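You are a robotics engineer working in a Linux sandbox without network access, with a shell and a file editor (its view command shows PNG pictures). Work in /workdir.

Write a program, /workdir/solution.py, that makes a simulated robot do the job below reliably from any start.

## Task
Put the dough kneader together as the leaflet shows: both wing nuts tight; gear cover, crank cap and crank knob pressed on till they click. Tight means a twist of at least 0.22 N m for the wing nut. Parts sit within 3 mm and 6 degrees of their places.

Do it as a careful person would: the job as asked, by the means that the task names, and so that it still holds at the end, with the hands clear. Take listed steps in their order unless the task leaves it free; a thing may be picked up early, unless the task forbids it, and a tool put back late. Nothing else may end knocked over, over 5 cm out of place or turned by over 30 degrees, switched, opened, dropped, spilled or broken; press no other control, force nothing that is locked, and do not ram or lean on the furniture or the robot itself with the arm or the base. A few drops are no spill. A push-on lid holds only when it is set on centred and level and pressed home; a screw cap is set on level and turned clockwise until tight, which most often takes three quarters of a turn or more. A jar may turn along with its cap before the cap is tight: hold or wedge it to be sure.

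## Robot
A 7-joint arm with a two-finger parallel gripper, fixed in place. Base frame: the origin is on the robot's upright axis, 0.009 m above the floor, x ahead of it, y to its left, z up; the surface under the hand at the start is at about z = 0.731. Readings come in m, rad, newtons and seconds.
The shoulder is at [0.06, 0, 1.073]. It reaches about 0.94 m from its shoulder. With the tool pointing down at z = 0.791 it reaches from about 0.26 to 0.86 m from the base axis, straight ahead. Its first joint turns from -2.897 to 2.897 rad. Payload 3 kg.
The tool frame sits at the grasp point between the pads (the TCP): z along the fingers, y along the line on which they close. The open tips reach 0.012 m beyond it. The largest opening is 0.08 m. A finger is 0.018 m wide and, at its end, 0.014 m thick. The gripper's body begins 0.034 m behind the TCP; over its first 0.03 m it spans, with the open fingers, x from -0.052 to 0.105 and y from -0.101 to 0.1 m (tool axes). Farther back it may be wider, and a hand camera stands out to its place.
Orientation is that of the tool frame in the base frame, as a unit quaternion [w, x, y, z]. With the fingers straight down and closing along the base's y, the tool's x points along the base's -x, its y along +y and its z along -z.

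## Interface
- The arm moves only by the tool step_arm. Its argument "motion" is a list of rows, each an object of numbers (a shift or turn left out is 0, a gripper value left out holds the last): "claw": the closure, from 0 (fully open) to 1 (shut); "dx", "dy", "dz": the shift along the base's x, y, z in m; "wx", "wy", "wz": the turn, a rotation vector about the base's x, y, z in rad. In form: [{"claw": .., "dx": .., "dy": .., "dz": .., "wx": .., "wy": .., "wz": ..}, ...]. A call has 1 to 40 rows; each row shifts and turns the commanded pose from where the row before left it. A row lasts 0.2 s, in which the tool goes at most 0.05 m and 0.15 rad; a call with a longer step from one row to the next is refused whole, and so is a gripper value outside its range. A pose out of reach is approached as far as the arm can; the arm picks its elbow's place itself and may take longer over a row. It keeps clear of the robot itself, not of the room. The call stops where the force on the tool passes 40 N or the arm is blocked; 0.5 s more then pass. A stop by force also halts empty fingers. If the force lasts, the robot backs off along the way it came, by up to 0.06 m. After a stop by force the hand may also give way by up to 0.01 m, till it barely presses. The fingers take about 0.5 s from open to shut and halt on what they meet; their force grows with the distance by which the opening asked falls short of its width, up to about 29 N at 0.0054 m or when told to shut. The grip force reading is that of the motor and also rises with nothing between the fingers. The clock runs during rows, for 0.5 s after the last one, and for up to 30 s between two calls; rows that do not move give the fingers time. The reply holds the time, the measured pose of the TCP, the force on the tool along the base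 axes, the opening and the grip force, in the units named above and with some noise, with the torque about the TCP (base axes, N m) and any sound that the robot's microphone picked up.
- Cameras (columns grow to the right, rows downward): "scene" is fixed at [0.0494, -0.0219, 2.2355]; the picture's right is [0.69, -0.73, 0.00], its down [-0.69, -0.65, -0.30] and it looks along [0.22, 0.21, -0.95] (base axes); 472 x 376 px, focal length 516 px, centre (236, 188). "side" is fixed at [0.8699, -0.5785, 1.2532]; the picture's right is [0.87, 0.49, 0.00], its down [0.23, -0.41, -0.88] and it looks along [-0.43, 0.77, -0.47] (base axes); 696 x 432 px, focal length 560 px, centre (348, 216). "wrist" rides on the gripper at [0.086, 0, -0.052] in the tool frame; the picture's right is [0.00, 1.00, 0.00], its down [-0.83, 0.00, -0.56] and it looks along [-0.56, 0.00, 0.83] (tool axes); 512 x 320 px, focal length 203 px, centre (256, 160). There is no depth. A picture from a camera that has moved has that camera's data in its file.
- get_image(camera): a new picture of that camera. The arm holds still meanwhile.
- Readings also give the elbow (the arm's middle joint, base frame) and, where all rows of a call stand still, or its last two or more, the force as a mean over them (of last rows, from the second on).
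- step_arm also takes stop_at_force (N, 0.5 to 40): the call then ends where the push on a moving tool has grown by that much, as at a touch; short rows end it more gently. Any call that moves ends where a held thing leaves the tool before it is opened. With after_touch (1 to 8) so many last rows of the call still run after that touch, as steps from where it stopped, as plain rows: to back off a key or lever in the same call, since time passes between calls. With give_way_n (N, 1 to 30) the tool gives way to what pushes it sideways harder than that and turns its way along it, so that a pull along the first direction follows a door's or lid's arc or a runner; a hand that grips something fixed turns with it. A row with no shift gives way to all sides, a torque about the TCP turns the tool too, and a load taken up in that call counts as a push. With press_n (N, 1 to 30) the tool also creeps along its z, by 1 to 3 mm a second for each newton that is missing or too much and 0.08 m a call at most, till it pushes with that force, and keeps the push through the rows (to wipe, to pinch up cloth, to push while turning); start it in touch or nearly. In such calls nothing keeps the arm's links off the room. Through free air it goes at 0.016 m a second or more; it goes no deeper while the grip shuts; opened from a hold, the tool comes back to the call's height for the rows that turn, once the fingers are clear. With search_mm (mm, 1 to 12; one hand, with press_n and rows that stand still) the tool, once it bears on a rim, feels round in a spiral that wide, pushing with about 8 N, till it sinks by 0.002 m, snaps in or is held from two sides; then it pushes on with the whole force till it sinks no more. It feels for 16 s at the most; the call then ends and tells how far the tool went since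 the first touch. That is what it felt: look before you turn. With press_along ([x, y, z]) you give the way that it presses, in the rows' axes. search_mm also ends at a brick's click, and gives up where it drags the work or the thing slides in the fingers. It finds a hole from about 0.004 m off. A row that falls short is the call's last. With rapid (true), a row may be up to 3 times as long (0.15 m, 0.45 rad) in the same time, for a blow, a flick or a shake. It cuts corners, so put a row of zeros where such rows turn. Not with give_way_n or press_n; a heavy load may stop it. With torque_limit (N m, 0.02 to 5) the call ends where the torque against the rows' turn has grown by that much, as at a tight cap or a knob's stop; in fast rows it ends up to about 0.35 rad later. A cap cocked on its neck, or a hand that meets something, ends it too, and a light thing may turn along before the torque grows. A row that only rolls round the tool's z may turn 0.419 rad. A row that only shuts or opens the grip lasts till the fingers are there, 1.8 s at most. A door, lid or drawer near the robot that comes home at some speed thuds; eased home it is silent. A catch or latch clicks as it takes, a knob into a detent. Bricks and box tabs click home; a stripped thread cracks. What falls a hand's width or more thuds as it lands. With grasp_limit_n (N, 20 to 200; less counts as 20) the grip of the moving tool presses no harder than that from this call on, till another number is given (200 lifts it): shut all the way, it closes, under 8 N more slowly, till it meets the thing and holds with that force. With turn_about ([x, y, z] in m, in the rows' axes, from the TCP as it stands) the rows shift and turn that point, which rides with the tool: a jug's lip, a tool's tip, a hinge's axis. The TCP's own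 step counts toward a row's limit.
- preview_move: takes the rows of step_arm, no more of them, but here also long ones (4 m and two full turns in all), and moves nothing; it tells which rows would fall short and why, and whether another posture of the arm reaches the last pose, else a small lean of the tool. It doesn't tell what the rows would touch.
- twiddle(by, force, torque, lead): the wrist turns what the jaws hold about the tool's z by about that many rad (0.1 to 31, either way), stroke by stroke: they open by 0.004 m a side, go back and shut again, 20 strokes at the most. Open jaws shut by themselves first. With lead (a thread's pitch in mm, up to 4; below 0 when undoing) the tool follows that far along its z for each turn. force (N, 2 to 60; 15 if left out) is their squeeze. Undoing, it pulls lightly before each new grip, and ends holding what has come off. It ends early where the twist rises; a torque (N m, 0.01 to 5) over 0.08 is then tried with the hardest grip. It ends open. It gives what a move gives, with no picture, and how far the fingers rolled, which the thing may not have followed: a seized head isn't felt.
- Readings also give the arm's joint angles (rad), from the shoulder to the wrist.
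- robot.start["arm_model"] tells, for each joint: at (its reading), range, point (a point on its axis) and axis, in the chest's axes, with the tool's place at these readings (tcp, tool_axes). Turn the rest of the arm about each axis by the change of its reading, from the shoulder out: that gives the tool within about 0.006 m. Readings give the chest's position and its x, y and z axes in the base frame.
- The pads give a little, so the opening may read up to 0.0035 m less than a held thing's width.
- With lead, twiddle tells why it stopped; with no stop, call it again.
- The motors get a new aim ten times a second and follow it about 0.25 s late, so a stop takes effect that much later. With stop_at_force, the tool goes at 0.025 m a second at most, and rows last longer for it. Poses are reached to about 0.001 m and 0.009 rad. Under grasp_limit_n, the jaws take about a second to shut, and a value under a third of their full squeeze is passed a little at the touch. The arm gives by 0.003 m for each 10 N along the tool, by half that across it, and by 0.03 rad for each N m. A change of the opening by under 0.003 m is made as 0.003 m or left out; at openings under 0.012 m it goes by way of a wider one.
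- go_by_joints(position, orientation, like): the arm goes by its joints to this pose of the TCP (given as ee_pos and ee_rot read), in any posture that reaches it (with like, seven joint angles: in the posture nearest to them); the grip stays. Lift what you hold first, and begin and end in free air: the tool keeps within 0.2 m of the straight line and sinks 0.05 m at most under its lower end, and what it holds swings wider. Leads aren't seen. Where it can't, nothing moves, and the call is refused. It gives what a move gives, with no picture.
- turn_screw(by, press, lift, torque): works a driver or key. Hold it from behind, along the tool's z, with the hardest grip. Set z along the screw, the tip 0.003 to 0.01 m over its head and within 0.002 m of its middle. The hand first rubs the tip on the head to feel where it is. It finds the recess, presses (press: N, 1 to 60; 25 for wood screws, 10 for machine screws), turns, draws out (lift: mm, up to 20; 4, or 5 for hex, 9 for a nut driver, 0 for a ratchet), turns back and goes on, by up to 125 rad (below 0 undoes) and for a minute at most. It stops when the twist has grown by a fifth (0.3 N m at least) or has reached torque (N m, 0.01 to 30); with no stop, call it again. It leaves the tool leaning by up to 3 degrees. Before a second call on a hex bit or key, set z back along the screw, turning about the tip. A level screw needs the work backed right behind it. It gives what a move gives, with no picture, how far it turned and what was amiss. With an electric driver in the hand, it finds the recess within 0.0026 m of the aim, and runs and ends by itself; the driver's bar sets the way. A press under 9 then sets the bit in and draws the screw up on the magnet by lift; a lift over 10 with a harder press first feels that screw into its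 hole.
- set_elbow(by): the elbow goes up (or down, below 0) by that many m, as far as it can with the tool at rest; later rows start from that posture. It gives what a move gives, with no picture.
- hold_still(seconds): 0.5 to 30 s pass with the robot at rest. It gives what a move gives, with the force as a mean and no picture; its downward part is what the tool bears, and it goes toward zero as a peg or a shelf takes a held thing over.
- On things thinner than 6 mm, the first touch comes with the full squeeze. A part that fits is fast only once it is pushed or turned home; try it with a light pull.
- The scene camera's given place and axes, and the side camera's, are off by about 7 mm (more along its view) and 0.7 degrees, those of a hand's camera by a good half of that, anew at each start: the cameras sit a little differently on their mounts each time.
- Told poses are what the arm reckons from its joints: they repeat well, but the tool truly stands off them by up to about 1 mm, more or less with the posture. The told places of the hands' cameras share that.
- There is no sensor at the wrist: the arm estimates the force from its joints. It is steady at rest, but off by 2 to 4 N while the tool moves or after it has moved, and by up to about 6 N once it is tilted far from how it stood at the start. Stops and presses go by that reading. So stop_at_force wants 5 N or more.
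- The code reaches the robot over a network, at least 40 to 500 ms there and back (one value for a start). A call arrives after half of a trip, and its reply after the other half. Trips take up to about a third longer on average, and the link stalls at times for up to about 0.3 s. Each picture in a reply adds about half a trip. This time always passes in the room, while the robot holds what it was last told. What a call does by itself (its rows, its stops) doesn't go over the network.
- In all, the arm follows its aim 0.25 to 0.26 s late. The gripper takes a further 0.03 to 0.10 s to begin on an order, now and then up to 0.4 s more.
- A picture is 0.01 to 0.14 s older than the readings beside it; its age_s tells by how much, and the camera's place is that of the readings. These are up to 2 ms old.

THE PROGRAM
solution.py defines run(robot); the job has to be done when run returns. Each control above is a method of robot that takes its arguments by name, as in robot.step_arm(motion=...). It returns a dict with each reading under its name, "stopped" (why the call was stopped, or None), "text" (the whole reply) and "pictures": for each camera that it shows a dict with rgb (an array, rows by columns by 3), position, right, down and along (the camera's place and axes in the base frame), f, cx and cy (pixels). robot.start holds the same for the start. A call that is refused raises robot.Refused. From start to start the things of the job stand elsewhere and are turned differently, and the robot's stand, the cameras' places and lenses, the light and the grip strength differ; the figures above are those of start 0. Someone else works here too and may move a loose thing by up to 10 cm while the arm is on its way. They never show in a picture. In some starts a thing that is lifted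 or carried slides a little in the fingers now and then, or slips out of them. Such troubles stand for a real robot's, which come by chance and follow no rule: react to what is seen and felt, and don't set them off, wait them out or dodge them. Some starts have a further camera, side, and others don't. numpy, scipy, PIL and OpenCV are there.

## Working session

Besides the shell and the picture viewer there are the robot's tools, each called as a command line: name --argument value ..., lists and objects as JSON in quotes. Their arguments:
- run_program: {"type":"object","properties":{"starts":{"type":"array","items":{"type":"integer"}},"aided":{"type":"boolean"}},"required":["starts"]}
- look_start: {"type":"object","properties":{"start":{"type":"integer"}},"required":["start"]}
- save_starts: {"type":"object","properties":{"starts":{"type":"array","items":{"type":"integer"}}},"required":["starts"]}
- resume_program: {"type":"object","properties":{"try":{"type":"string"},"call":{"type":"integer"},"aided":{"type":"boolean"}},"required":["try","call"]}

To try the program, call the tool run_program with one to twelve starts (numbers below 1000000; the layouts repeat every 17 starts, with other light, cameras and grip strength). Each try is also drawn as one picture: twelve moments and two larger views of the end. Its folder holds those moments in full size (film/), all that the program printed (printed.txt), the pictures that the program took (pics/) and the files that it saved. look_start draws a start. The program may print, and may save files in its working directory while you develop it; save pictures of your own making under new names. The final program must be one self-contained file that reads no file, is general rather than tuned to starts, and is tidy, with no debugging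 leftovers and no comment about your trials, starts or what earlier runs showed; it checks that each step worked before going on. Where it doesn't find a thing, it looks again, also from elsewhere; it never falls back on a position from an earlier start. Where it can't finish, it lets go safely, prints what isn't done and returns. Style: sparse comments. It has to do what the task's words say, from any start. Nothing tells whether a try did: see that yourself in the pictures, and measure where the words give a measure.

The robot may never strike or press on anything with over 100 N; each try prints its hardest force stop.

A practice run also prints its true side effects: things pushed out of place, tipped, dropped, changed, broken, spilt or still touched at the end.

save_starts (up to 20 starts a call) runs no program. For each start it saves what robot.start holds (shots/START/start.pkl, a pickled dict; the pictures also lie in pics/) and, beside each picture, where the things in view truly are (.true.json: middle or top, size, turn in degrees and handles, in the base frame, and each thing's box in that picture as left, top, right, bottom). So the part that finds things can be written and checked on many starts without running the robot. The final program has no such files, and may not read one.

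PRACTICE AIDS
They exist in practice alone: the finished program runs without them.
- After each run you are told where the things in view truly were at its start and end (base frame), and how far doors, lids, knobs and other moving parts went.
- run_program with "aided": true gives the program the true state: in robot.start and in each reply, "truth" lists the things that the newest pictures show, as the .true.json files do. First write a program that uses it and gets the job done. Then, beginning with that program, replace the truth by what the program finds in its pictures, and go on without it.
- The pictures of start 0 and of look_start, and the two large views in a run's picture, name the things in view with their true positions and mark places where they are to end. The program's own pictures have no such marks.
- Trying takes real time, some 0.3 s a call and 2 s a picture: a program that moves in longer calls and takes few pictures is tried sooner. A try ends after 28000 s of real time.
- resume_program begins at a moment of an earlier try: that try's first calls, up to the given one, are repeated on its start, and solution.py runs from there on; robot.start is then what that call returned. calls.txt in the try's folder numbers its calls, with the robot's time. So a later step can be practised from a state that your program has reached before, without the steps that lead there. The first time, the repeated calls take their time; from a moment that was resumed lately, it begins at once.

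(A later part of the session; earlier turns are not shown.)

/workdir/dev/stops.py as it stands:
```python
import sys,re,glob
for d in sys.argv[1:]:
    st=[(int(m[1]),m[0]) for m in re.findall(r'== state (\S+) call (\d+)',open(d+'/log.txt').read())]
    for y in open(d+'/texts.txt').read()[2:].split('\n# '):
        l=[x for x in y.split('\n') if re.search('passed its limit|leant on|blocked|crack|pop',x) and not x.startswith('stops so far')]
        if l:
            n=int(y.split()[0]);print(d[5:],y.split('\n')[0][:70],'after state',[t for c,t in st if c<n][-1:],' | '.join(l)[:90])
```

run_program --starts '[51,52,53,54,55,57,58,60,62,64,66,67]'

```text
start 51: the program ran to its end; ended at 2038 s after 1071 calls; force stops 0; side effects: none; picture: runs/030_start51/film.png
truly, at the start (base frame, m): kneader base middle [0.422, 0.288, 0.803], turned -45.0 degrees; kneader bowl middle [0.219, 0.653, 0.785], turned 132.0 degrees; drive shaft middle [0.285, 0.436, 0.805], turned -49.0 degrees; dough blade middle [0.028, 0.505, 0.765], turned 132.0 degrees; pillar sleeve middle [0.384, 0.521, 0.793], turned -49.0 degrees; pillar sleeve middle [0.335, 0.479, 0.793], turned -49.0 degrees; kneader bridge middle [0.677, -0.012, 0.767], turned 41.0 degrees; post washer middle [0.458, 0.044, 0.749], turned -49.0 degrees; post washer middle [0.494, 0.002, 0.749], turned -49.0 degrees; brass bush middle [0.624, 0.035, 0.748], turned -49.0 degrees; large gear middle [0.84, 0.206, 0.741], turned -123.0 degrees; steel pinion middle [0.587, 0.143, 0.769], turned -78.0 degrees; kneader crank middle [0.355, 0.117, 0.746], turned 136.0 degrees; breaker rod middle [0.16, 0.414, 0.781], turned -49.0 degrees; water dripper middle [0.105, 0.458, 0.762], turned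 4.0 degrees; wing nut middle [0.498, -0.075, 0.743], turned 22.0 degrees
truly, at the end (base frame, m): kneader base middle [0.421, 0.288, 0.803], turned -45.0 degrees; kneader bowl middle [0.422, 0.288, 0.797], turned 87.0 degrees; drive shaft middle [0.422, 0.288, 0.827], turned -108.0 degrees; dough blade middle [0.43, 0.296, 0.791], turned 73.0 degrees; pillar sleeve middle [0.506, 0.203, 0.805], turned -30.0 degrees; pillar sleeve middle [0.337, 0.373, 0.805], turned -18.0 degrees; kneader bridge middle [0.421, 0.288, 0.872], turned -45.0 degrees; post washer middle [0.337, 0.373, 0.866], turned 45.0 degrees; post washer middle [0.506, 0.203, 0.866], turned 40.0 degrees; brass bush middle [0.422, 0.289, 0.865], turned -17.0 degrees; large gear middle [0.422, 0.288, 0.882], turned -48.0 degrees; steel pinion middle [0.444, 0.264, 0.894], turned -44.0 degrees; kneader crank middle [0.467, 0.242, 0.913], turned -44.0 degrees; breaker rod middle [0.383, 0.328, 0.841], turned -30.0 degrees; water dripper middle [0.474, 0.235, 0.871], turned 28.0 degrees; wing nut middle [0.337, 0.373, 0.876], turned 172.0 degrees
The kneader is put together.

start 52: the program ran to its end; ended at 2043 s after 962 calls; force stops 0; side effects: none; picture: runs/030_start52/film.png
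truly, at the start (base frame, m): kneader base middle [0.467, 0.201, 0.821], turned -58.0 degrees; kneader bowl middle [0.338, 0.583, 0.803], turned -82.0 degrees; drive shaft middle [0.357, 0.37, 0.823], turned -60.0 degrees; dough blade middle [0.14, 0.511, 0.78], turned 70.0 degrees; pillar sleeve middle [0.469, 0.435, 0.81], turned -60.0 degrees; pillar sleeve middle [0.413, 0.403, 0.81], turned -60.0 degrees; kneader bridge middle [0.661, -0.142, 0.784], turned 30.0 degrees; post washer middle [0.456, -0.047, 0.766], turned -60.0 degrees; post washer middle [0.483, -0.095, 0.766], turned -60.0 degrees; brass bush middle [0.617, -0.086, 0.766], turned -60.0 degrees; large gear middle [0.834, 0.057, 0.759], turned 147.0 degrees; steel pinion middle [0.655, -0.005, 0.786], turned 17.0 degrees; kneader crank middle [0.401, -0.002, 0.763], turned 66.0 degrees; breaker rod middle [0.229, 0.37, 0.798], turned -60.0 degrees; water dripper middle [0.297, 0.206, 0.772], turned -156.0 degrees; wing nut middle [0.368, 0.079, 0.759], turned 139.0 degrees
truly, at the end (base frame, m): kneader base middle [0.466, 0.2, 0.821], turned -58.0 degrees; kneader bowl middle [0.467, 0.2, 0.815], turned -125.0 degrees; drive shaft middle [0.467, 0.201, 0.845], turned -116.0 degrees; dough blade middle [0.475, 0.206, 0.809], turned 62.0 degrees; pillar sleeve middle [0.402, 0.302, 0.822], turned -56.0 degrees; pillar sleeve middle [0.531, 0.099, 0.822], turned -27.0 degrees; kneader bridge middle [0.466, 0.201, 0.889], turned -58.0 degrees; post washer middle [0.402, 0.302, 0.883], turned 13.0 degrees; post washer middle [0.53, 0.099, 0.883], turned 24.0 degrees; brass bush middle [0.467, 0.201, 0.883], turned 4.0 degrees; large gear middle [0.467, 0.201, 0.9], turned 122.0 degrees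; steel pinion middle [0.484, 0.173, 0.911], turned 122.0 degrees; kneader crank middle [0.501, 0.146, 0.931], turned -57.0 degrees; breaker rod middle [0.437, 0.249, 0.858], turned -34.0 degrees; water dripper middle [0.507, 0.138, 0.889], turned -60.0 degrees; wing nut middle [0.402, 0.302, 0.893], turned -51.0 degrees
The kneader is put together.

start 53: the program ran to its end; ended at 1864 s after 903 calls; force stops 0; side effects: none; picture: runs/030_start53/film.png
truly, at the start (base frame, m): kneader base middle [0.403, 0.407, 0.802], turned -40.0 degrees; kneader bowl middle [0.128, 0.721, 0.784], turned 144.0 degrees; drive shaft middle [0.241, 0.529, 0.803], turned -39.0 degrees; dough blade middle [-0.003, 0.589, 0.763], turned 158.0 degrees; pillar sleeve middle [0.323, 0.63, 0.791], turned -39.0 degrees; pillar sleeve middle [0.282, 0.579, 0.791], turned -39.0 degrees; kneader bridge middle [0.705, 0.157, 0.765], turned 51.0 degrees; post washer middle [0.48, 0.173, 0.747], turned -39.0 degrees; post washer middle [0.522, 0.138, 0.747], turned -39.0 degrees; brass bush middle [0.645, 0.193, 0.746], turned -39.0 degrees; large gear middle [0.726, 0.301, 0.747], turned -39.0 degrees; steel pinion middle [0.804, 0.372, 0.759], turned -171.0 degrees; kneader crank middle [0.417, 0.206, 0.744], turned 46.0 degrees; breaker rod middle [0.121, 0.485, 0.779], turned -39.0 degrees; water dripper middle [0.099, 0.421, 0.752], turned 68.0 degrees; wing nut middle [0.24, 0.375, 0.739], turned -35.0 degrees
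truly, at the end (base frame, m): kneader base middle [0.402, 0.405, 0.802], turned -40.0 degrees; kneader bowl middle [0.403, 0.406, 0.796], turned 91.0 degrees; drive shaft middle [0.403, 0.406, 0.825], turned -100.0 degrees; dough blade middle [0.41, 0.414, 0.789], turned 77.0 degrees; pillar sleeve middle [0.494, 0.328, 0.803], turned -34.0 degrees; pillar sleeve middle [0.311, 0.483, 0.803], turned -4.0 degrees; kneader bridge middle [0.402, 0.406, 0.87], turned -40.0 degrees; post washer middle [0.311, 0.483, 0.864], turned 65.0 degrees; post washer middle [0.493, 0.328, 0.864], turned 56.0 degrees; brass bush middle [0.587, 0.54, 0.738], turned 33.0 degrees; large gear middle [0.726, 0.301, 0.747], turned -39.0 degrees; steel pinion middle [0.809, 0.101, 0.759], turned -180.0 degrees; kneader crank middle [0.417, 0.206, 0.744], turned 46.0 degrees; breaker rod middle [0.121, 0.485, 0.779], turned -39.0 degrees; water dripper middle [0.099, 0.421, 0.752], turned 68.0 degrees; wing nut middle [0.494, 0.328, 0.874], turned -35.0 degrees
Stopped: the bush could not be fitted.
Not fitted: bush, gear, pinion, cover, dripper, rod, crank, knob, cap

start 54: the program ran to its end; ended at 2140 s after 1002 calls; force stops 0; side effects: none; picture: runs/030_start54/film.png
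truly, at the start (base frame, m): kneader base middle [0.439, 0.463, 0.804], turned -48.0 degrees; kneader bowl middle [0.269, 0.769, 0.786], turned -50.0 degrees; drive shaft middle [0.302, 0.614, 0.806], turned -50.0 degrees; dough blade middle [0.11, 0.7, 0.766], turned -16.0 degrees; pillar sleeve middle [0.401, 0.697, 0.793], turned -50.0 degrees; pillar sleeve middle [0.352, 0.655, 0.793], turned -50.0 degrees; kneader bridge middle [0.691, 0.161, 0.767], turned 40.0 degrees; post washer middle [0.472, 0.22, 0.749], turned -50.0 degrees; post washer middle [0.507, 0.177, 0.749], turned -50.0 degrees; brass bush middle [0.638, 0.209, 0.749], turned -50.0 degrees; large gear middle [0.676, 0.281, 0.75], turned 173.0 degrees; steel pinion middle [0.528, 0.084, 0.761], turned -70.0 degrees; kneader crank middle [0.361, 0.339, 0.746], turned -38.0 degrees; breaker rod middle [0.176, 0.592, 0.781], turned -50.0 degrees; water dripper middle [0.236, 0.463, 0.755], turned 23.0 degrees; wing nut middle [0.303, 0.406, 0.742], turned 58.0 degrees
truly, at the end (base frame, m): kneader base middle [0.439, 0.462, 0.804], turned -48.0 degrees; kneader bowl middle [0.439, 0.463, 0.798], turned -66.0 degrees; drive shaft middle [0.439, 0.464, 0.828], turned -50.0 degrees; dough blade middle [0.441, 0.454, 0.792], turned -50.0 degrees; pillar sleeve middle [0.358, 0.551, 0.805], turned -40.0 degrees; pillar sleeve middle [0.52, 0.373, 0.805], turned -29.0 degrees; kneader bridge middle [0.438, 0.463, 0.872], turned -48.0 degrees; post washer middle [0.519, 0.374, 0.866], turned 38.0 degrees; post washer middle [0.358, 0.551, 0.866], turned 28.0 degrees; brass bush middle [0.439, 0.464, 0.866], turned -34.0 degrees; large gear middle [0.439, 0.464, 0.883], turned 130.0 degrees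; steel pinion middle [0.46, 0.438, 0.894], turned -47.0 degrees; kneader crank middle [0.482, 0.415, 0.914], turned -46.0 degrees; breaker rod middle [0.401, 0.504, 0.841], turned -40.0 degrees; water dripper middle [0.489, 0.408, 0.872], turned 108.0 degrees; wing nut middle [0.519, 0.374, 0.876], turned 146.0 degrees
The kneader is put together.

start 55: the program ran to its end; ended at 1804 s after 930 calls; force stops 0; side effects: none; picture: runs/030_start55/film.png
truly, at the start (base frame, m): kneader base middle [0.506, 0.173, 0.821], turned -59.0 degrees; kneader bowl middle [0.349, 0.559, 0.803], turned -122.0 degrees; drive shaft middle [0.382, 0.344, 0.823], turned -57.0 degrees; dough blade middle [0.227, 0.413, 0.782], turned -141.0 degrees; pillar sleeve middle [0.491, 0.414, 0.81], turned -57.0 degrees; pillar sleeve middle [0.436, 0.379, 0.81], turned -57.0 degrees; kneader bridge middle [0.71, -0.152, 0.784], turned 33.0 degrees; post washer middle [0.5, -0.068, 0.766], turned -57.0 degrees; post washer middle [0.53, -0.114, 0.766], turned -57.0 degrees; brass bush middle [0.664, -0.099, 0.765], turned -57.0 degrees; large gear middle [0.559, -0.06, 0.766], turned 55.0 degrees; steel pinion middle [0.428, -0.031, 0.778], turned -105.0 degrees; kneader crank middle [0.665, 0.009, 0.771], turned -57.0 degrees; breaker rod middle [0.254, 0.338, 0.798], turned -57.0 degrees; water dripper middle [0.38, 0.075, 0.772], turned 105.0 degrees; wing nut middle [0.623, -0.13, 0.767], turned -19.0 degrees
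truly, at the end (base frame, m): kneader base middle [0.506, 0.173, 0.821], turned -60.0 degrees; kneader bowl middle [0.506, 0.175, 0.815], turned -158.0 degrees; drive shaft middle [0.506, 0.175, 0.845], turned -118.0 degrees; dough blade middle [0.497, 0.179, 0.808], turned -180.0 degrees; pillar sleeve middle [0.567, 0.07, 0.822], turned -45.0 degrees; pillar sleeve middle [0.445, 0.277, 0.822], turned -37.0 degrees; kneader bridge middle [0.506, 0.173, 0.889], turned -60.0 degrees; brass bush middle [0.506, 0.174, 0.882], turned -79.0 degrees; large gear middle [0.506, 0.174, 0.899], turned 121.0 degrees; steel pinion middle [0.523, 0.144, 0.911], turned -58.0 degrees; kneader crank middle [0.54, 0.117, 0.93], turned -58.0 degrees; breaker rod middle [0.478, 0.221, 0.858], turned -43.0 degrees; water dripper middle [0.544, 0.108, 0.889], turned 14.0 degrees; wing nut middle [0.445, 0.277, 0.893], turned 129.0 degrees; wing nut middle [0.567, 0.07, 0.893], turned 129.0 degrees; gear cover middle [0.511, 0.164, 0.898], turned -60.0 degrees
The kneader is put together.

start 57: the program ran to its end; ended at 1951 s after 975 calls; force stops 0; side effects: none; picture: runs/030_start57/film.png
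truly, at the start (base frame, m): kneader base middle [0.523, 0.383, 0.82], turned -55.0 degrees; kneader bowl middle [0.381, 0.764, 0.802], turned -132.0 degrees; drive shaft middle [0.42, 0.547, 0.821], turned -56.0 degrees; dough blade middle [0.188, 0.694, 0.778], turned 59.0 degrees; pillar sleeve middle [0.528, 0.619, 0.809], turned -56.0 degrees; pillar sleeve middle [0.474, 0.583, 0.809], turned -56.0 degrees; kneader bridge middle [0.754, 0.055, 0.783], turned 34.0 degrees; post washer middle [0.543, 0.137, 0.765], turned -56.0 degrees; post washer middle [0.574, 0.091, 0.765], turned -56.0 degrees; brass bush middle [0.707, 0.107, 0.764], turned -56.0 degrees; large gear middle [0.904, 0.219, 0.757], turned 140.0 degrees; steel pinion middle [0.758, 0.148, 0.785], turned -56.0 degrees; kneader crank middle [0.448, 0.233, 0.762], turned 163.0 degrees; breaker rod middle [0.293, 0.541, 0.797], turned -56.0 degrees; water dripper middle [0.379, 0.352, 0.77], turned 151.0 degrees; wing nut middle [0.813, -0.046, 0.757], turned 173.0 degrees
truly, at the end (base frame, m): kneader base middle [0.523, 0.383, 0.82], turned -55.0 degrees; kneader bowl middle [0.523, 0.385, 0.814], turned -154.0 degrees; drive shaft middle [0.523, 0.385, 0.843], turned -54.0 degrees; dough blade middle [0.531, 0.391, 0.807], turned 66.0 degrees; pillar sleeve middle [0.592, 0.286, 0.821], turned -45.0 degrees; pillar sleeve middle [0.453, 0.481, 0.821], turned -18.0 degrees; kneader bridge middle [0.523, 0.383, 0.888], turned -55.0 degrees; brass bush middle [0.523, 0.384, 0.881], turned 9.0 degrees; large gear middle [0.523, 0.385, 0.898], turned -172.0 degrees; steel pinion middle [0.542, 0.355, 0.91], turned -54.0 degrees; kneader crank middle [0.56, 0.33, 0.929], turned -54.0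 degrees; breaker rod middle [0.491, 0.429, 0.857], turned -27.0 degrees; water dripper middle [0.567, 0.322, 0.887], turned -86.0 degrees; wing nut middle [0.592, 0.285, 0.892], turned -44.0 degrees; wing nut middle [0.453, 0.481, 0.892], turned 138.0 degrees; gear cover middle [0.529, 0.374, 0.897], turned -55.0 degrees
The kneader is put together.

start 58: the program ran to its end; ended at 1937 s after 1049 calls; force stops 0; side effects: none; picture: runs/030_start58/film.png
truly, at the start (base frame, m): kneader base middle [0.207, 0.429, 0.811], turned -12.0 degrees; kneader bowl middle [-0.164, 0.598, 0.793], turned 157.0 degrees; drive shaft middle [0.007, 0.47, 0.813], turned -13.0 degrees; dough blade middle [-0.186, 0.382, 0.773], turned 103.0 degrees; pillar sleeve middle [0.036, 0.597, 0.8], turned -13.0 degrees; pillar sleeve middle [0.021, 0.534, 0.8], turned -13.0 degrees; kneader bridge middle [0.588, 0.342, 0.774], turned 77.0 degrees; post washer middle [0.432, 0.244, 0.757], turned -13.0 degrees; brass bush middle [0.517, 0.348, 0.756], turned -13.0 degrees; large gear middle [0.542, 0.48, 0.757], turned -13.0 degrees; steel pinion middle [0.557, 0.635, 0.768], turned 159.0 degrees; kneader crank middle [0.611, 0.61, 0.753], turned 78.0 degrees; breaker rod middle [-0.081, 0.378, 0.788], turned -13.0 degrees; water dripper middle [-0.037, 0.292, 0.762], turned -96.0 degrees; wing nut middle [0.168, 0.28, 0.749], turned -88.0 degrees; wing nut middle [0.706, 0.374, 0.749], turned 45.0 degrees
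truly, at the end (base frame, m): kneader base middle [0.206, 0.428, 0.811], turned -12.0 degrees; kneader bowl middle [0.207, 0.427, 0.805], turned 146.0 degrees; drive shaft middle [0.207, 0.428, 0.835], turned -82.0 degrees; dough blade middle [0.21, 0.437, 0.799], turned 99.0 degrees; pillar sleeve middle [0.324, 0.403, 0.812], turned 4.0 degrees; pillar sleeve middle [0.089, 0.453, 0.812], turned 18.0 degrees; kneader bridge middle [0.207, 0.427, 0.879], turned -12.0 degrees; brass bush middle [0.206, 0.428, 0.873], turned -23.0 degrees; large gear middle [0.206, 0.428, 0.89], turned 98.0 degrees; steel pinion middle [0.24, 0.42, 0.902], turned -8.0 degrees; kneader crank middle [0.271, 0.414, 0.921], turned -11.0 degrees; breaker rod middle [0.151, 0.439, 0.848], turned -3.0 degrees; water dripper middle [0.28, 0.412, 0.879], turned -73.0 degrees; wing nut middle [0.324, 0.403, 0.883], turned 1.0 degrees; wing nut middle [0.089, 0.452, 0.883], turned 178.0 degrees; gear cover middle [0.218, 0.425, 0.888], turned -11.0 degrees
The kneader is put together.

start 60: the program ran to its end; ended at 2259 s after 1001 calls; force stops 0; side effects: none; picture: runs/030_start60/film.png
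truly, at the start (base frame, m): kneader base middle [0.412, 0.492, 0.815], turned -45.0 degrees; kneader bowl middle [0.21, 0.778, 0.797], turned -45.0 degrees; drive shaft middle [0.256, 0.626, 0.817], turned -45.0 degrees; dough blade middle [0.173, 0.499, 0.776], turned 26.0 degrees; pillar sleeve middle [0.348, 0.718, 0.804], turned -45.0 degrees; pillar sleeve middle [0.302, 0.672, 0.804], turned -45.0 degrees; kneader bridge middle [0.681, 0.209, 0.778], turned 45.0 degrees; post washer middle [0.458, 0.248, 0.761], turned -45.0 degrees; post washer middle [0.497, 0.209, 0.761], turned -45.0 degrees; brass bush middle [0.624, 0.252, 0.76], turned -45.0 degrees; large gear middle [0.811, 0.45, 0.753], turned 124.0 degrees; steel pinion middle [0.511, 0.154, 0.78], turned -172.0 degrees; kneader crank middle [0.689, 0.079, 0.757], turned 85.0 degrees; breaker rod middle [0.132, 0.594, 0.792], turned -45.0 degrees; water dripper middle [0.01, 0.724, 0.766], turned 40.0 degrees; wing nut middle [0.275, 0.455, 0.753], turned -61.0 degrees
truly, at the end (base frame, m): kneader base middle [0.411, 0.491, 0.815], turned -45.0 degrees; kneader bowl middle [0.411, 0.492, 0.809], turned -64.0 degrees; drive shaft middle [0.411, 0.493, 0.839], turned -42.0 degrees; dough blade middle [0.415, 0.483, 0.803], turned -42.0 degrees; pillar sleeve middle [0.326, 0.575, 0.816], turned -55.0 degrees; pillar sleeve middle [0.497, 0.407, 0.816], turned -15.0 degrees; kneader bridge middle [0.411, 0.491, 0.883], turned -45.0 degrees; post washer middle [0.496, 0.407, 0.878], turned -134.0 degrees; post washer middle [0.325, 0.576, 0.878], turned 45.0 degrees; brass bush middle [0.411, 0.492, 0.877], turned -122.0 degrees; large gear middle [0.411, 0.493, 0.894], turned 135.0 degrees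; steel pinion middle [0.435, 0.467, 0.906], turned -45.0 degrees; kneader crank middle [0.457, 0.445, 0.925], turned -44.0 degrees; breaker rod middle [0.372, 0.531, 0.852], turned -36.0 degrees; water dripper middle [0.466, 0.439, 0.883], turned 41.0 degrees; wing nut middle [0.496, 0.407, 0.887], turned -38.0 degrees
The kneader is put together.

start 62: the program ran to its end; ended at 2774 s after 1285 calls; force stops 0; side effects: none; picture: runs/030_start62/film.png
truly, at the start (base frame, m): kneader base middle [0.374, -0.3, 0.817], turned -129.0 degrees; kneader bowl middle [0.7, -0.048, 0.799], turned -25.0 degrees; drive shaft middle [0.51, -0.15, 0.818], turned -131.0 degrees; dough blade middle [0.582, 0.119, 0.775], turned 13.0 degrees; pillar sleeve middle [0.608, -0.235, 0.806], turned -131.0 degrees; pillar sleeve middle [0.559, -0.192, 0.806], turned -131.0 degrees; kneader bridge middle [0.124, -0.602, 0.78], turned -41.0 degrees; post washer middle [0.147, -0.378, 0.762], turned -131.0 degrees; post washer middle [0.111, -0.419, 0.762], turned -131.0 degrees; brass bush middle [0.162, -0.543, 0.761], turned -131.0 degrees; large gear middle [0.249, -0.608, 0.762], turned -150.0 degrees; steel pinion middle [0.058, -0.441, 0.782], turned -71.0 degrees; kneader crank middle [0.23, -0.236, 0.759], turned 93.0 degrees; breaker rod middle [0.469, -0.029, 0.794], turned -131.0 degrees; water dripper middle [0.278, -0.177, 0.767], turned -130.0 degrees; wing nut middle [0.468, -0.71, 0.755], turned 150.0 degrees
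truly, at the end (base frame, m): kneader base middle [0.374, -0.299, 0.817], turned -129.0 degrees; kneader bowl middle [0.375, -0.299, 0.811], turned -30.0 degrees; drive shaft middle [0.375, -0.299, 0.84], turned 170.0 degrees; dough blade middle [0.383, -0.306, 0.804], turned -10.0 degrees; pillar sleeve middle [0.298, -0.393, 0.818], turned -137.0 degrees; pillar sleeve middle [0.449, -0.206, 0.818], turned -110.0 degrees; kneader bridge middle [0.374, -0.299, 0.885], turned -129.0 degrees; post washer middle [0.45, -0.206, 0.879], turned -54.0 degrees; post washer middle [0.299, -0.393, 0.879], turned -51.0 degrees; brass bush middle [0.374, -0.299, 0.878], turned -71.0 degrees; large gear middle [0.375, -0.299, 0.895], turned -129.0 degrees; steel pinion middle [0.354, -0.324, 0.907], turned 52.0 degrees; kneader crank middle [0.535, -0.446, 0.759], turned -70.0 degrees; breaker rod middle [0.41, -0.255, 0.854], turned -114.0 degrees; water dripper middle [0.326, -0.359, 0.884], turned 165.0 degrees; wing nut middle [0.449, -0.206, 0.889], turned 67.0 degrees
Stopped: the crank is nowhere to be seen.
Not fitted: crank, knob, cap

start 64: the program ran to its end; ended at 2164 s after 1146 calls; force stops 0; side effects: none; picture: runs/030_start64/film.png
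truly, at the start (base frame, m): kneader base middle [0.418, 0.505, 0.81], turned -34.0 degrees; kneader bowl middle [0.116, 0.786, 0.792], turned 43.0 degrees; drive shaft middle [0.239, 0.606, 0.812], turned -34.0 degrees; dough blade middle [0.192, 0.46, 0.767], turned -10.0 degrees; pillar sleeve middle [0.311, 0.714, 0.799], turned -34.0 degrees; pillar sleeve middle [0.275, 0.66, 0.799], turned -34.0 degrees; kneader bridge middle [0.738, 0.281, 0.773], turned 56.0 degrees; brass bush middle [0.674, 0.312, 0.755], turned -34.0 degrees; large gear middle [0.729, 0.402, 0.756], turned -116.0 degrees; steel pinion middle [0.769, 0.536, 0.767], turned 71.0 degrees; kneader crank middle [0.635, 0.249, 0.76], turned -124.0 degrees; breaker rod middle [0.124, 0.55, 0.787], turned -34.0 degrees; water dripper middle [0.424, 0.338, 0.761], turned 71.0 degrees; wing nut middle [0.286, 0.436, 0.748], turned 84.0 degrees; wing nut middle [0.489, 0.342, 0.746], turned -116.0 degrees; gear cover middle [0.829, 0.449, 0.759], turned -47.0 degrees
truly, at the end (base frame, m): kneader base middle [0.418, 0.505, 0.81], turned -34.0 degrees; kneader bowl middle [0.419, 0.506, 0.804], turned 16.0 degrees; drive shaft middle [0.419, 0.505, 0.834], turned -93.0 degrees; dough blade middle [0.424, 0.496, 0.798], turned -33.0 degrees; pillar sleeve middle [0.319, 0.571, 0.811], turned -28.0 degrees; pillar sleeve middle [0.518, 0.438, 0.811], turned -17.0 degrees; kneader bridge middle [0.418, 0.505, 0.878], turned -34.0 degrees; brass bush middle [0.418, 0.505, 0.872], turned -65.0 degrees; large gear middle [0.419, 0.506, 0.889], turned -34.0 degrees; steel pinion middle [0.446, 0.486, 0.9], turned 147.0 degrees; kneader crank middle [0.472, 0.469, 0.92], turned -33.0 degrees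; breaker rod middle [0.372, 0.537, 0.847], turned 0.0 degrees; water dripper middle [0.481, 0.464, 0.878], turned 146.0 degrees; wing nut middle [0.318, 0.571, 0.882], turned 152.0 degrees; wing nut middle [0.518, 0.438, 0.882], turned 178.0 degrees; gear cover middle [0.427, 0.499, 0.887], turned -34.0 degrees
The kneader is put together.

start 66: the program ran to its end; ended at 2097 s after 1011 calls; force stops 0; side effects: none; picture: runs/030_start66/film.png
truly, at the start (base frame, m): kneader base middle [0.486, -0.056, 0.815], turned -93.0 degrees; kneader bowl middle [0.582, 0.389, 0.796], turned 120.0 degrees; drive shaft middle [0.482, 0.149, 0.817], turned -93.0 degrees; dough blade middle [0.391, 0.31, 0.777], turned -93.0 degrees; pillar sleeve middle [0.612, 0.142, 0.805], turned -93.0 degrees; pillar sleeve middle [0.547, 0.146, 0.805], turned -93.0 degrees; kneader bridge middle [0.454, -0.445, 0.779], turned -3.0 degrees; post washer middle [0.334, -0.253, 0.761], turned -93.0 degrees; post washer middle [0.331, -0.308, 0.761], turned -93.0 degrees; brass bush middle [0.448, -0.375, 0.76], turned -93.0 degrees; large gear middle [0.697, -0.375, 0.753], turned 111.0 degrees; steel pinion middle [0.512, -0.252, 0.781], turned 83.0 degrees; kneader crank middle [0.345, 0.0, 0.758], turned 26.0 degrees; breaker rod middle [0.376, 0.22, 0.793], turned -93.0 degrees; water dripper middle [0.315, 0.116, 0.766], turned 106.0 degrees; wing nut middle [0.319, -0.073, 0.753], turned 158.0 degrees
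truly, at the end (base frame, m): kneader base middle [0.485, -0.056, 0.815], turned -93.0 degrees; kneader bowl middle [0.485, -0.055, 0.809], turned 168.0 degrees; drive shaft middle [0.485, -0.055, 0.839], turned -153.0 degrees; dough blade middle [0.48, -0.064, 0.803], turned -93.0 degrees; pillar sleeve middle [0.491, 0.063, 0.817], turned -85.0 degrees; pillar sleeve middle [0.479, -0.176, 0.817], turned -74.0 degrees; kneader bridge middle [0.485, -0.056, 0.884], turned -93.0 degrees; post washer middle [0.492, 0.064, 0.878], turned 0.0 degrees; post washer middle [0.478, -0.176, 0.878], turned -177.0 degrees; brass bush middle [0.485, -0.055, 0.877], turned -51.0 degrees; large gear middle [0.486, -0.055, 0.894], turned 87.0 degrees; steel pinion middle [0.484, -0.089, 0.906], turned 87.0 degrees; kneader crank middle [0.482, -0.12, 0.925], turned -94.0 degrees; breaker rod middle [0.489, 0.001, 0.853], turned -69.0 degrees; water dripper middle [0.482, -0.131, 0.883], turned -42.0 degrees; wing nut middle [0.478, -0.176, 0.888], turned -86.0 degrees
The kneader is put together.

start 67: the program ran to its end; ended at 2520 s after 1124 calls; force stops 1, the hardest at 40 N; side effects: none; picture: runs/030_start67/film.png
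truly, at the start (base frame, m): kneader base middle [0.359, -0.315, 0.804], turned -120.0 degrees; kneader bowl middle [0.598, 0.007, 0.786], turned 45.0 degrees; drive shaft middle [0.466, -0.135, 0.806], turned -121.0 degrees; dough blade middle [0.45, 0.138, 0.763], turned 110.0 degrees; pillar sleeve middle [0.577, -0.202, 0.793], turned -121.0 degrees; pillar sleeve middle [0.521, -0.168, 0.793], turned -121.0 degrees; kneader bridge middle [0.163, -0.647, 0.767], turned -31.0 degrees; post washer middle [0.147, -0.421, 0.749], turned -121.0 degrees; post washer middle [0.118, -0.468, 0.749], turned -121.0 degrees; brass bush middle [0.19, -0.582, 0.749], turned -121.0 degrees; large gear middle [0.415, -0.687, 0.742], turned 59.0 degrees; steel pinion middle [0.106, -0.76, 0.761], turned 164.0 degrees; kneader crank middle [0.288, -0.536, 0.754], turned -121.0 degrees; breaker rod middle [0.405, -0.022, 0.781], turned -121.0 degrees; water dripper middle [0.194, -0.233, 0.755], turned -146.0 degrees; wing nut middle [0.227, -0.298, 0.742], turned -139.0 degrees
truly, at the end (base frame, m): kneader base middle [0.358, -0.314, 0.804], turned -119.0 degrees; kneader bowl middle [0.359, -0.313, 0.798], turned 63.0 degrees; drive shaft middle [0.359, -0.314, 0.828], turned 179.0 degrees; dough blade middle [0.368, -0.319, 0.792], turned -3.0 degrees; pillar sleeve middle [0.299, -0.418, 0.805], turned 153.0 degrees; pillar sleeve middle [0.417, -0.209, 0.805], turned -82.0 degrees; kneader bridge middle [0.358, -0.313, 0.872], turned -119.0 degrees; post washer middle [0.417, -0.209, 0.866], turned 118.0 degrees; post washer middle [0.298, -0.418, 0.866], turned -164.0 degrees; brass bush middle [0.358, -0.313, 0.866], turned -129.0 degrees; large gear middle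 [0.359, -0.314, 0.883], turned 60.0 degrees; steel pinion middle [0.342, -0.343, 0.894], turned -119.0 degrees; kneader crank middle [0.327, -0.37, 0.914], turned -119.0 degrees; breaker rod middle [0.386, -0.265, 0.841], turned -103.0 degrees; water dripper middle [0.321, -0.379, 0.872], turned 134.0 degrees; wing nut middle [0.417, -0.209, 0.876], turned -114.0 degrees
The kneader is put together.
```

```bash
cd /workdir && for r in runs/030_*; do echo "== $r"; grep -E 'TROUBLE|FAILED|thud|pop|forearm' $r/log.txt | cut -c1-110 | uniq -c | head -8; done; python3 dev/stops.py runs/030_* | cut -c1-200; awk '/STEP 10 /,0' runs/030_start53/log.txt | cut -c1-200 | grep -v 'review b' | head -50
```

```text
== runs/030_start51
      1 TROUBLE the fingers missed the part 
      1    forearm 20
      1    forearm 10
      1    forearm -2
      1 TROUBLE the forearm has no room out of reach, approached as far as the arm can: row 1 | the forearm leant on s
== runs/030_start52
      1    forearm 22
== runs/030_start53
      6 TROUBLE the bush does not go in 
      1 FAILED
== runs/030_start54
      1 TROUBLE something is in the way of the fingers 
== runs/030_start55
== runs/030_start57
      1    forearm 23
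      1    forearm 16
== runs/030_start58
      1 TROUBLE the arm was stopped on its way out of reach, approached as far as the arm can: row 5 (row 5: the arm w
      1 TROUBLE the nut has moved 
== runs/030_start60
      1    forearm 28
== runs/030_start62
      1    SOUND 103 heard: thud
      1 TROUBLE the part slipped out of the fingers heard: thud | stopped in row 27: the held thing left the tool; the
      1 TROUBLE the bowl does not sit right out of reach, approached as far as the arm can: row 1
      1 TROUBLE the bowl does not go in 
      3 TROUBLE the bush does not go in 
      1 TROUBLE the crank is nowhere to be seen out of reach, approached as far as the arm can: row 1
      1 FAILED
== runs/030_start64
      1    forearm 17
      1    forearm 5
      1 TROUBLE the fingers missed the part 
      1    forearm 26
      1 TROUBLE the part slipped out of the fingers stopped in row 3: the held thing left the tool; the commanded pose
== runs/030_start66
      1    forearm 20
== runs/030_start67
      1    SOUND 373 heard: thud
      1 TROUBLE the part slipped out of the fingers heard: thud | stopped in row 13: the held thing left the tool; the
      1    SOUND 748 heard: thud
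      1 TROUBLE the part slipped out of the fingers heard: thud | stopped in row 6: the held thing left the tool; the 
      1    forearm 20
      1    SOUND 1050 heard: thud
      1 TROUBLE the part slipped out of the fingers heard: thud | stopped in row 20: the held thing left the tool; the
030_start51 1010 step_arm {'motion': 24, 'rapid': True}  after state ['17'] the forearm leant on something, up to 28 N
030_start51 1011 set_elbow {'by': 0.3}  after state ['17'] the forearm leant on something, up to 29 N
030_start58 79 step_arm {'motion': 24, 'rapid': True}  after state ['-1'] stopped in row 5: the arm was blocked (arm near the robot's body); the commanded pose is n
030_start58 418 step_arm {'motion': 23, 'press_n': 5}  after state ['7'] stopped in row 19: the arm was blocked (arm near the robot's body); the commanded pose is 
030_start67 399 step_arm {'motion': 21, 'press_n': 7, 'press_along': [0, 0, -1]}  after state ['6'] stopped in row 6: the force on the tool passed its limit at 40 N (the readings are from af
STEP 10 bush None
  review shaft [ 2.92  1.15 35.11] yaw 0.5 tilt [-1.  2.] 0.41
  closeup bush [-0.13 -0.24  1.29] yaw -2.2 tilt [-0.1 -0.1] 1.00
  grasp bush -0.6 [  0.  -0. -21.] yaw -11.0 tilt [ 0. -0.] cost 0.0 roll 0.02 lean 0 w 26 True
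  in place bush [ 0.58  0.19 -0.18] yaw 0.0 tilt [0. 0.] 1.08
  closed 10.0 0.0233 [4.1 2.5 1.1] [ 0.2  -0.29  0.23] yaw 0.2 tilt [-0.1  0.4]
   track [0.29 0.14 0.46] yaw 0.0 tilt [-0.2  0.4] [0.77 0.77 0.77 0.25 0.76 0.78] 0.0233
   track [0.2  0.16 0.48] yaw 0.0 tilt [0.  0.8] [0.75 0.75 0.77 0.38 0.77 0.77] 0.0233
  in place bridge [-0.22  0.01 -0.05] yaw -0.0 tilt [ 0. -0.] 1.05
   track [0.29 0.16 0.46] yaw 0.0 tilt [0.1 0.7] [0.81 0.81 0.82 0.34 0.82 0.82] 0.0233
  settled [ 8.56 -2.61 38.52] yaw -0.2 tilt [ 0.2 -0.1] [ 8.72 -2.07  0.  ]
  lower 0 [ 9.48 -2.38 35.42] yaw -0.2 tilt [ 0.2 -0.1] [2.  2.7 0.1] stopped in row 6: the force on the tool 
  rub [ 9.84 -2.32 35.42] yaw 0.1 tilt [ 0.2 -0. ] [1.8 2.2 4.9] 
  lower 1 [ 9.21 -2.31 35.42] yaw 0.2 tilt [0.1 0.1] [2.6 4.2 0.6] stopped in row 4: the force on the tool 
   track [0.28 0.07 0.7 ] yaw 0.0 tilt [0.2 2.1] [0.76 0.76 0.78 0.33 0.77 0.78] 0.0233
  lower 2 [ 9.49 -3.48 35.87] yaw 0.1 tilt [-0.   0.4] [2.9 3.2 0.7] stopped in row 5: the force on the tool 
  rub [ 9.39 -3.18 35.87] yaw 0.3 tilt [0.2 0.2] [2.8 1.4 4.8] 
  lower 3 [10.15 -2.44 35.87] yaw 0.2 tilt [0.2 0.2] [ 2.4  2.5 -0.5] stopped in row 4: the force on the tool 
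   track [0.28 0.17 0.83] yaw 0.0 tilt [0.2 2.9] [0.77 0.76 0.78 0.31 0.78 0.78] 0.0233
  lower 4 [ 8.57 -2.76 35.81] yaw 0.2 tilt [0.1 0.2] [ 1.5  3.2 -0.1] stopped in row 5: the force on the tool 
  rub [ 8.58 -2.45 35.91] yaw 0.3 tilt [0.1 0. ] [2.7 2.  6.5] 
  lower 5 [10.34 -3.04 35.71] yaw 0.3 tilt [0. 0.] [3.6 3.6 0.7] stopped in row 5: the force on the tool 
   track [0.27 0.15 0.94] yaw 0.0 tilt [0.3 3.6] [0.76 0.76 0.76 0.34 0.76 0.77] 0.0233
  lower 6 [10.07 -1.74 36.02] yaw 0.4 tilt [0.  0.2] [0.9 2.4 0.7] stopped in row 5: the force on the tool 
  rub [10.34 -1.81 36.12] yaw 0.3 tilt [ 0.1 -0.1] [4.2 3.5 5.3] 
  lower 7 [ 9.32 -3.98 35.82] yaw 0.3 tilt [0.  0.1] [2.8 2.7 0.5] stopped in row 4: the force on the tool 
   track [0.25 0.13 1.01] yaw -0.0 tilt [0.3 3.9] [0.77 0.77 0.77 0.33 0.77 0.77] 0.0233
  lower 8 [11.43 -2.6  35.78] yaw 0.3 tilt [-0.   0.3] [1.2 3.5 0.2] stopped in row 5: the force on the tool 
  rub [11.75 -2.78 35.78] yaw 0.4 tilt [0.1 0.2] [0.1 3.4 6.3] 
TROUBLE the bush does not go in 
  review shaft [ 2.92  1.15 35.11] yaw 0.5 tilt [-1.  2.] 0.43
   track [0.23 0.04 1.04] yaw 0.0 tilt [0.2 4. ] [0.77 0.76 0.77 0.35 0.77 0.77] 0.0233
  in place bridge [-0.09  0.27  0.03] yaw 0.0 tilt [ 0. -0.] 1.06
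   track [0.26 0.06 0.99] yaw -0.0 tilt [0.4 3.8] [0.79 0.78 0.78 0.34 0.79 0.78] 0.0233
  settled [ 8.36 -2.86 37.24] yaw -0.1 tilt [ 0.1 -0.1] [ 8.8  -2.09  0.  ]
  lower 0 [ 8.7  -2.38 35.94] yaw -0.1 tilt [ 0.1 -0.1] [2.5 3.2 2.9] stopped in row 5: the force on the tool 
  rub [ 8.98 -2.36 35.94] yaw 0.0 tilt [ 0.2 -0.3] [4.  2.7 4.1] 
  lower 1 [ 8.7  -2.03 36.14] yaw 0.0 tilt [ 0.2 -0.3] [1.1 2.  1.4] stopped in row 4: the force on the tool 
   track [0.29 0.13 1.08] yaw -0.0 tilt [0.3 4.2] [0.78 0.78 0.79 0.3  0.79 0.79] 0.0233
  lower 2 [ 8.77 -2.84 35.93] yaw 0.0 tilt [0.  0.1] [1.9 4.2 1.3] stopped in row 5: the force on the tool 
  rub [ 9.1  -3.25 35.83] yaw 0.0 tilt [ 0.1 -0.3] [3.8 3.6 3.6] 
  lower 3 [ 9.31 -1.54 35.83] yaw 0.0 tilt [-0.2 -0.2] [1.9 2.  0.5] stopped in row 4: the force on the tool 
   track [0.23 0.04 1.19] yaw -0.0 tilt [0.3 4.9] [0.76 0.76 0.77 0.35 0.77 0.78] 0.0233
  lower 4 [ 7.76 -2.21 36.15] yaw 0.0 tilt [-0.1 -0.1] [3.1 3.1 0.3] stopped in row 5: the force on the tool 
  rub [ 7.47 -2.46 36.15] yaw 0.3 tilt [ 0.2 -0.2] [3.  3.2 4.6] 
  lower 5 [ 9.61 -2.89 35.95] yaw 0.3 tilt [ 0.1 -0.1] [ 1.   4.2 -0.9] stopped in row 4: the force on the tool 
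   track [0.25 0.13 1.39] yaw -0.0 tilt [0.2 5.9] [0.77 0.77 0.78 0.36 0.77 0.78] 0.0233
  lower 6 [ 9.11 -1.35 36.15] yaw 0.2 tilt [-0.1 -0.2] [0.1 1.2 1.4] stopped in row 5: the force on the tool 
  rub [ 8.39 -1.33 36.25] yaw 0.4 tilt [ 0.3 -0.1] [2.7 1.1 5.4] 
  lower 7 [ 7.62 -3.42 35.95] yaw 0.4 tilt [ 0.2 -0.2] [ 1.7  2.4 -0.3] stopped in row 4: the force on the tool 
```

```bash
cd /workdir && grep -E 'STEP|review shaft' runs/030_start53/log.txt | cut -c1-120 | head -24; grep -E 'review shaft' runs/030_start62/log.txt | cut -c1-120; echo; for r in runs/029_* runs/030_*; do awk '/STEP 10 /,/STEP 11 /' $r/log.txt | grep -m1 'review shaft'; done; echo; awk '/STEP 16 /,0' runs/030_start62/log.txt | cut -c1-230 | grep -v 'review b' | head -14; grep crank runs/030_start62/log.txt | head -12 | cut -c1-200;  grep spot runs/030_start62/log.txt
```

```text
STEP 0 bowl None
STEP 1 shaft None
  review shaft [-0.2   0.3  30.09] yaw -4.5 tilt [0. 0.] 0.98
STEP 2 blade None
STEP 3 sleeve None
STEP 4 sleeve None
STEP 5 bridge None
STEP 6 washer None
STEP 7 washer None
STEP 8 nut None
STEP 9 nut None
  review shaft [ 2.92  1.15 35.11] yaw 0.5 tilt [-1.  2.] 0.76
STEP 10 bush None
  review shaft [ 2.92  1.15 35.11] yaw 0.5 tilt [-1.  2.] 0.41
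  review shaft [ 2.92  1.15 35.11] yaw 0.5 tilt [-1.  2.] 0.43
  review shaft [ 2.92  1.15 35.11] yaw 0.5 tilt [-1.  2.] 0.38
  review shaft [ 2.92  1.15 35.11] yaw 0.5 tilt [-1.  2.] 0.38
  review shaft [ 2.92  1.15 35.11] yaw 0.5 tilt [-1.  2.] 0.38
  review shaft [ 2.92  1.15 35.11] yaw 0.5 tilt [-1.  2.] 0.36
  review shaft [-0.89  1.06 29.92] yaw 119.1 tilt [0. 0.] 0.87
  review shaft [-4.7  -1.55 30.09] yaw 121.0 tilt [-1.8 -0.2] 0.79
  review shaft [-4.7  -1.55 30.09] yaw 121.0 tilt [-1.8 -0.2] 0.43
  review shaft [-4.7  -1.55 30.09] yaw 121.0 tilt [-1.8 -0.2] 0.52
  review shaft [-4.7  -1.55 30.09] yaw 121.0 tilt [-1.8 -0.2] 0.57
  review shaft [-0.39  1.51 29.63] yaw 122.2 tilt [0. 0.] 0.84
  review shaft [-0.73  1.56 29.75] yaw 119.4 tilt [ 0. -0.] 0.86

  review shaft [ 0.47  0.74 29.93] yaw 3.0 tilt [ 0. -0.] 0.89
  review shaft [ 0.09  0.71 30.48] yaw -3.9 tilt [ 0. -0.] 0.95
  review shaft [ 0.3   1.13 31.04] yaw 52.2 tilt [0. 0.] 0.96
  review shaft [-0.25  0.74 29.75] yaw 8.1 tilt [ 0. -0.] 0.87
  review shaft [ 0.16  0.15 30.17] yaw 57.2 tilt [0. 0.] 1.00
  review shaft [ 0.76  0.71 30.74] yaw -8.8 tilt [ 0. -0.] 0.78
  review shaft [-0.43  1.44 30.86] yaw 55.1 tilt [ 0. -0.] 0.99
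  review shaft [ 0.52  0.19 30.25] yaw -4.9 tilt [0. 0.] 0.87
  review shaft [-0.02  0.27 30.05] yaw 58.6 tilt [ 0. -0.] 0.92
  review shaft [-0.37  0.86 30.6 ] yaw -2.3 tilt [0. 0.] 0.85
  review shaft [ 0.36  0.46 30.41] yaw 54.8 tilt [ 0. -0.] 0.95
  review shaft [ 0.87 -0.11 30.48] yaw 111.2 tilt [0. 0.] 0.79
  review shaft [ 0.74  0.35 30.32] yaw -2.7 tilt [ 0. -0.] 0.90
  review shaft [ 0.96  0.27 30.31] yaw 59.0 tilt [0. 0.] 0.89
  review shaft [ 2.92  1.15 35.11] yaw 0.5 tilt [-1.  2.] 0.41
  review shaft [-0.53  0.89 30.54] yaw 57.0 tilt [ 0. -0.] 0.97
  review shaft [-0.67  0.76 30.23] yaw 2.8 tilt [ 0. -0.] 0.94
  review shaft [-1.    0.91 30.68] yaw 56.8 tilt [0. 0.] 0.84
  review shaft [-0.14 -0.39 30.83] yaw -4.1 tilt [0. 0.] 0.84
  review shaft [-0.59  0.32 30.82] yaw 58.5 tilt [ 0. -0.] 0.92
  review shaft [-4.7  -1.55 30.09] yaw 121.0 tilt [-1.8 -0.2] 0.43
  review shaft [ 0.49  0.62 30.74] yaw 0.7 tilt [0. 0.] 0.87
  review shaft [-1.37  0.46 29.99] yaw 60.6 tilt [ 0. -0.] 0.93
  review shaft [-0.66  1.78 29.87] yaw 58.1 tilt [0. 0.] 0.85

STEP 16 crank None
   keyed [ -0.5  23.5 -12.5  11.5 -24.5] [0.57 0.57 0.38 0.57]
  review pinion [ 31.54   0.29 132.87] yaw 0.1 tilt [0. 0.] 1.12
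  searched crank [('[550.88 -90.41  13.12] yaw -136.5 tilt [-68.2 -74.5]', '0.84'), ('[550.38 -90.98  13.14] yaw -136.5 tilt [-68.2 -74.5]', '0.83'), ('[550.1  -91.26  13.23] yaw -136.5 tilt [-68.2 -74.5]', '0.82')]
  closeup crank [-1.92 -2.48  1.34] yaw 0.5 tilt [-11.2   0.2] 0.76
  rescan crank [551.65 -88.28  10.57] yaw -135.0 tilt [-59.5 -67.2] 0.76 [0.76 0.38 0.54 0.76 0.36 0.44]
  grasp crank 47.7 [35.93 -4.   -3.81] yaw 176.5 tilt [-90.  -0.] cost 5.0 roll 0.33 lean 0 w 8 False
  in place crank [ 0.29 -0.08  0.02] yaw 1.3 tilt [ 0. -0.] 1.22
  closed 13.4 0.0084 [-0.5 -1.5  1.3] [-0.29  0.44 -0.01] yaw 0.3 tilt [0.1 0.1]
   track [ 0.05 -0.28  0.34] yaw 0.4 tilt [ 0.  -0.2] [0.74 0.75 0.74 0.41 0.76 0.75] 0.0084
  spot [ 14.65 199.36  51.61] yaw 24.6 tilt [41.3 92.1] 12.2 hand lean 39
   tight [17.82 -5.48 23.05] yaw 0.0 tilt [ 0. -0.]
  closeup crank [6.2  0.31 0.25] yaw 0.6 tilt [ 2.1 -2.4] 0.11
  rescan crank [ -4.42 190.71  -0.17] yaw 59.1 tilt [ 0. -0.] 0.68 [0.11 0.68 0.3  0.32 0.53 0.56]
crank [  62.7  -131.7     0.27] yaw -138.1 tilt [0. 0.] 0.94
  grasp crank 300.0 None False
  closeup crank [ 0.09  0.35 -1.18] yaw -0.0 tilt [0. 0.] 0.82
  rescan crank [  63.25 -131.45    0.06] yaw -137.9 tilt [ 0. -0.] 0.82 [0.82 0.82 0.42 0.42 0.52 0.53]
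  grasp crank 300.0 None False
  grasp crank 11.2 [ -0.     0.   -14.58] yaw -180.0 tilt [ 0. -0.] cost 0.2 roll -0.52 lean 1 w 22 False
  in place crank [ 0.19 -0.12  0.13] yaw -0.1 tilt [0. 0.] 1.19
  grasp crank -2.4 [  0.   -0.  -14.5] yaw -180.0 tilt [0. 0.] cost 0.0 roll 0.66 lean 0 w 22 True
STEP 16 crank None
  searched crank [('[550.88 -90.41  13.12] yaw -136.5 tilt [-68.2 -74.5]', '0.84'), ('[550.38 -90.98  13.14] yaw -136.5 tilt [-68.2 -74.5]', '0.83'), ('[550.1  -91.26  13.23] yaw -136.5 tilt [-68.2 -7
  closeup crank [-1.92 -2.48  1.34] yaw 0.5 tilt [-11.2   0.2] 0.76
  rescan crank [551.65 -88.28  10.57] yaw -135.0 tilt [-59.5 -67.2] 0.76 [0.76 0.38 0.54 0.76 0.36 0.44]
  spot [543.84 -83.89   1.12] yaw -111.1 tilt [0. 0.] 2.3 hand lean 1
  spot [555.81  30.34   0.97] yaw 68.9 tilt [0. 0.] 1.8 hand lean 1
  spot [291.12 221.39   0.97] yaw 68.9 tilt [0. 0.] 2.6 hand lean 16
  spot [ 14.65 199.36  51.61] yaw 24.6 tilt [41.3 92.1] 12.2 hand lean 39
```

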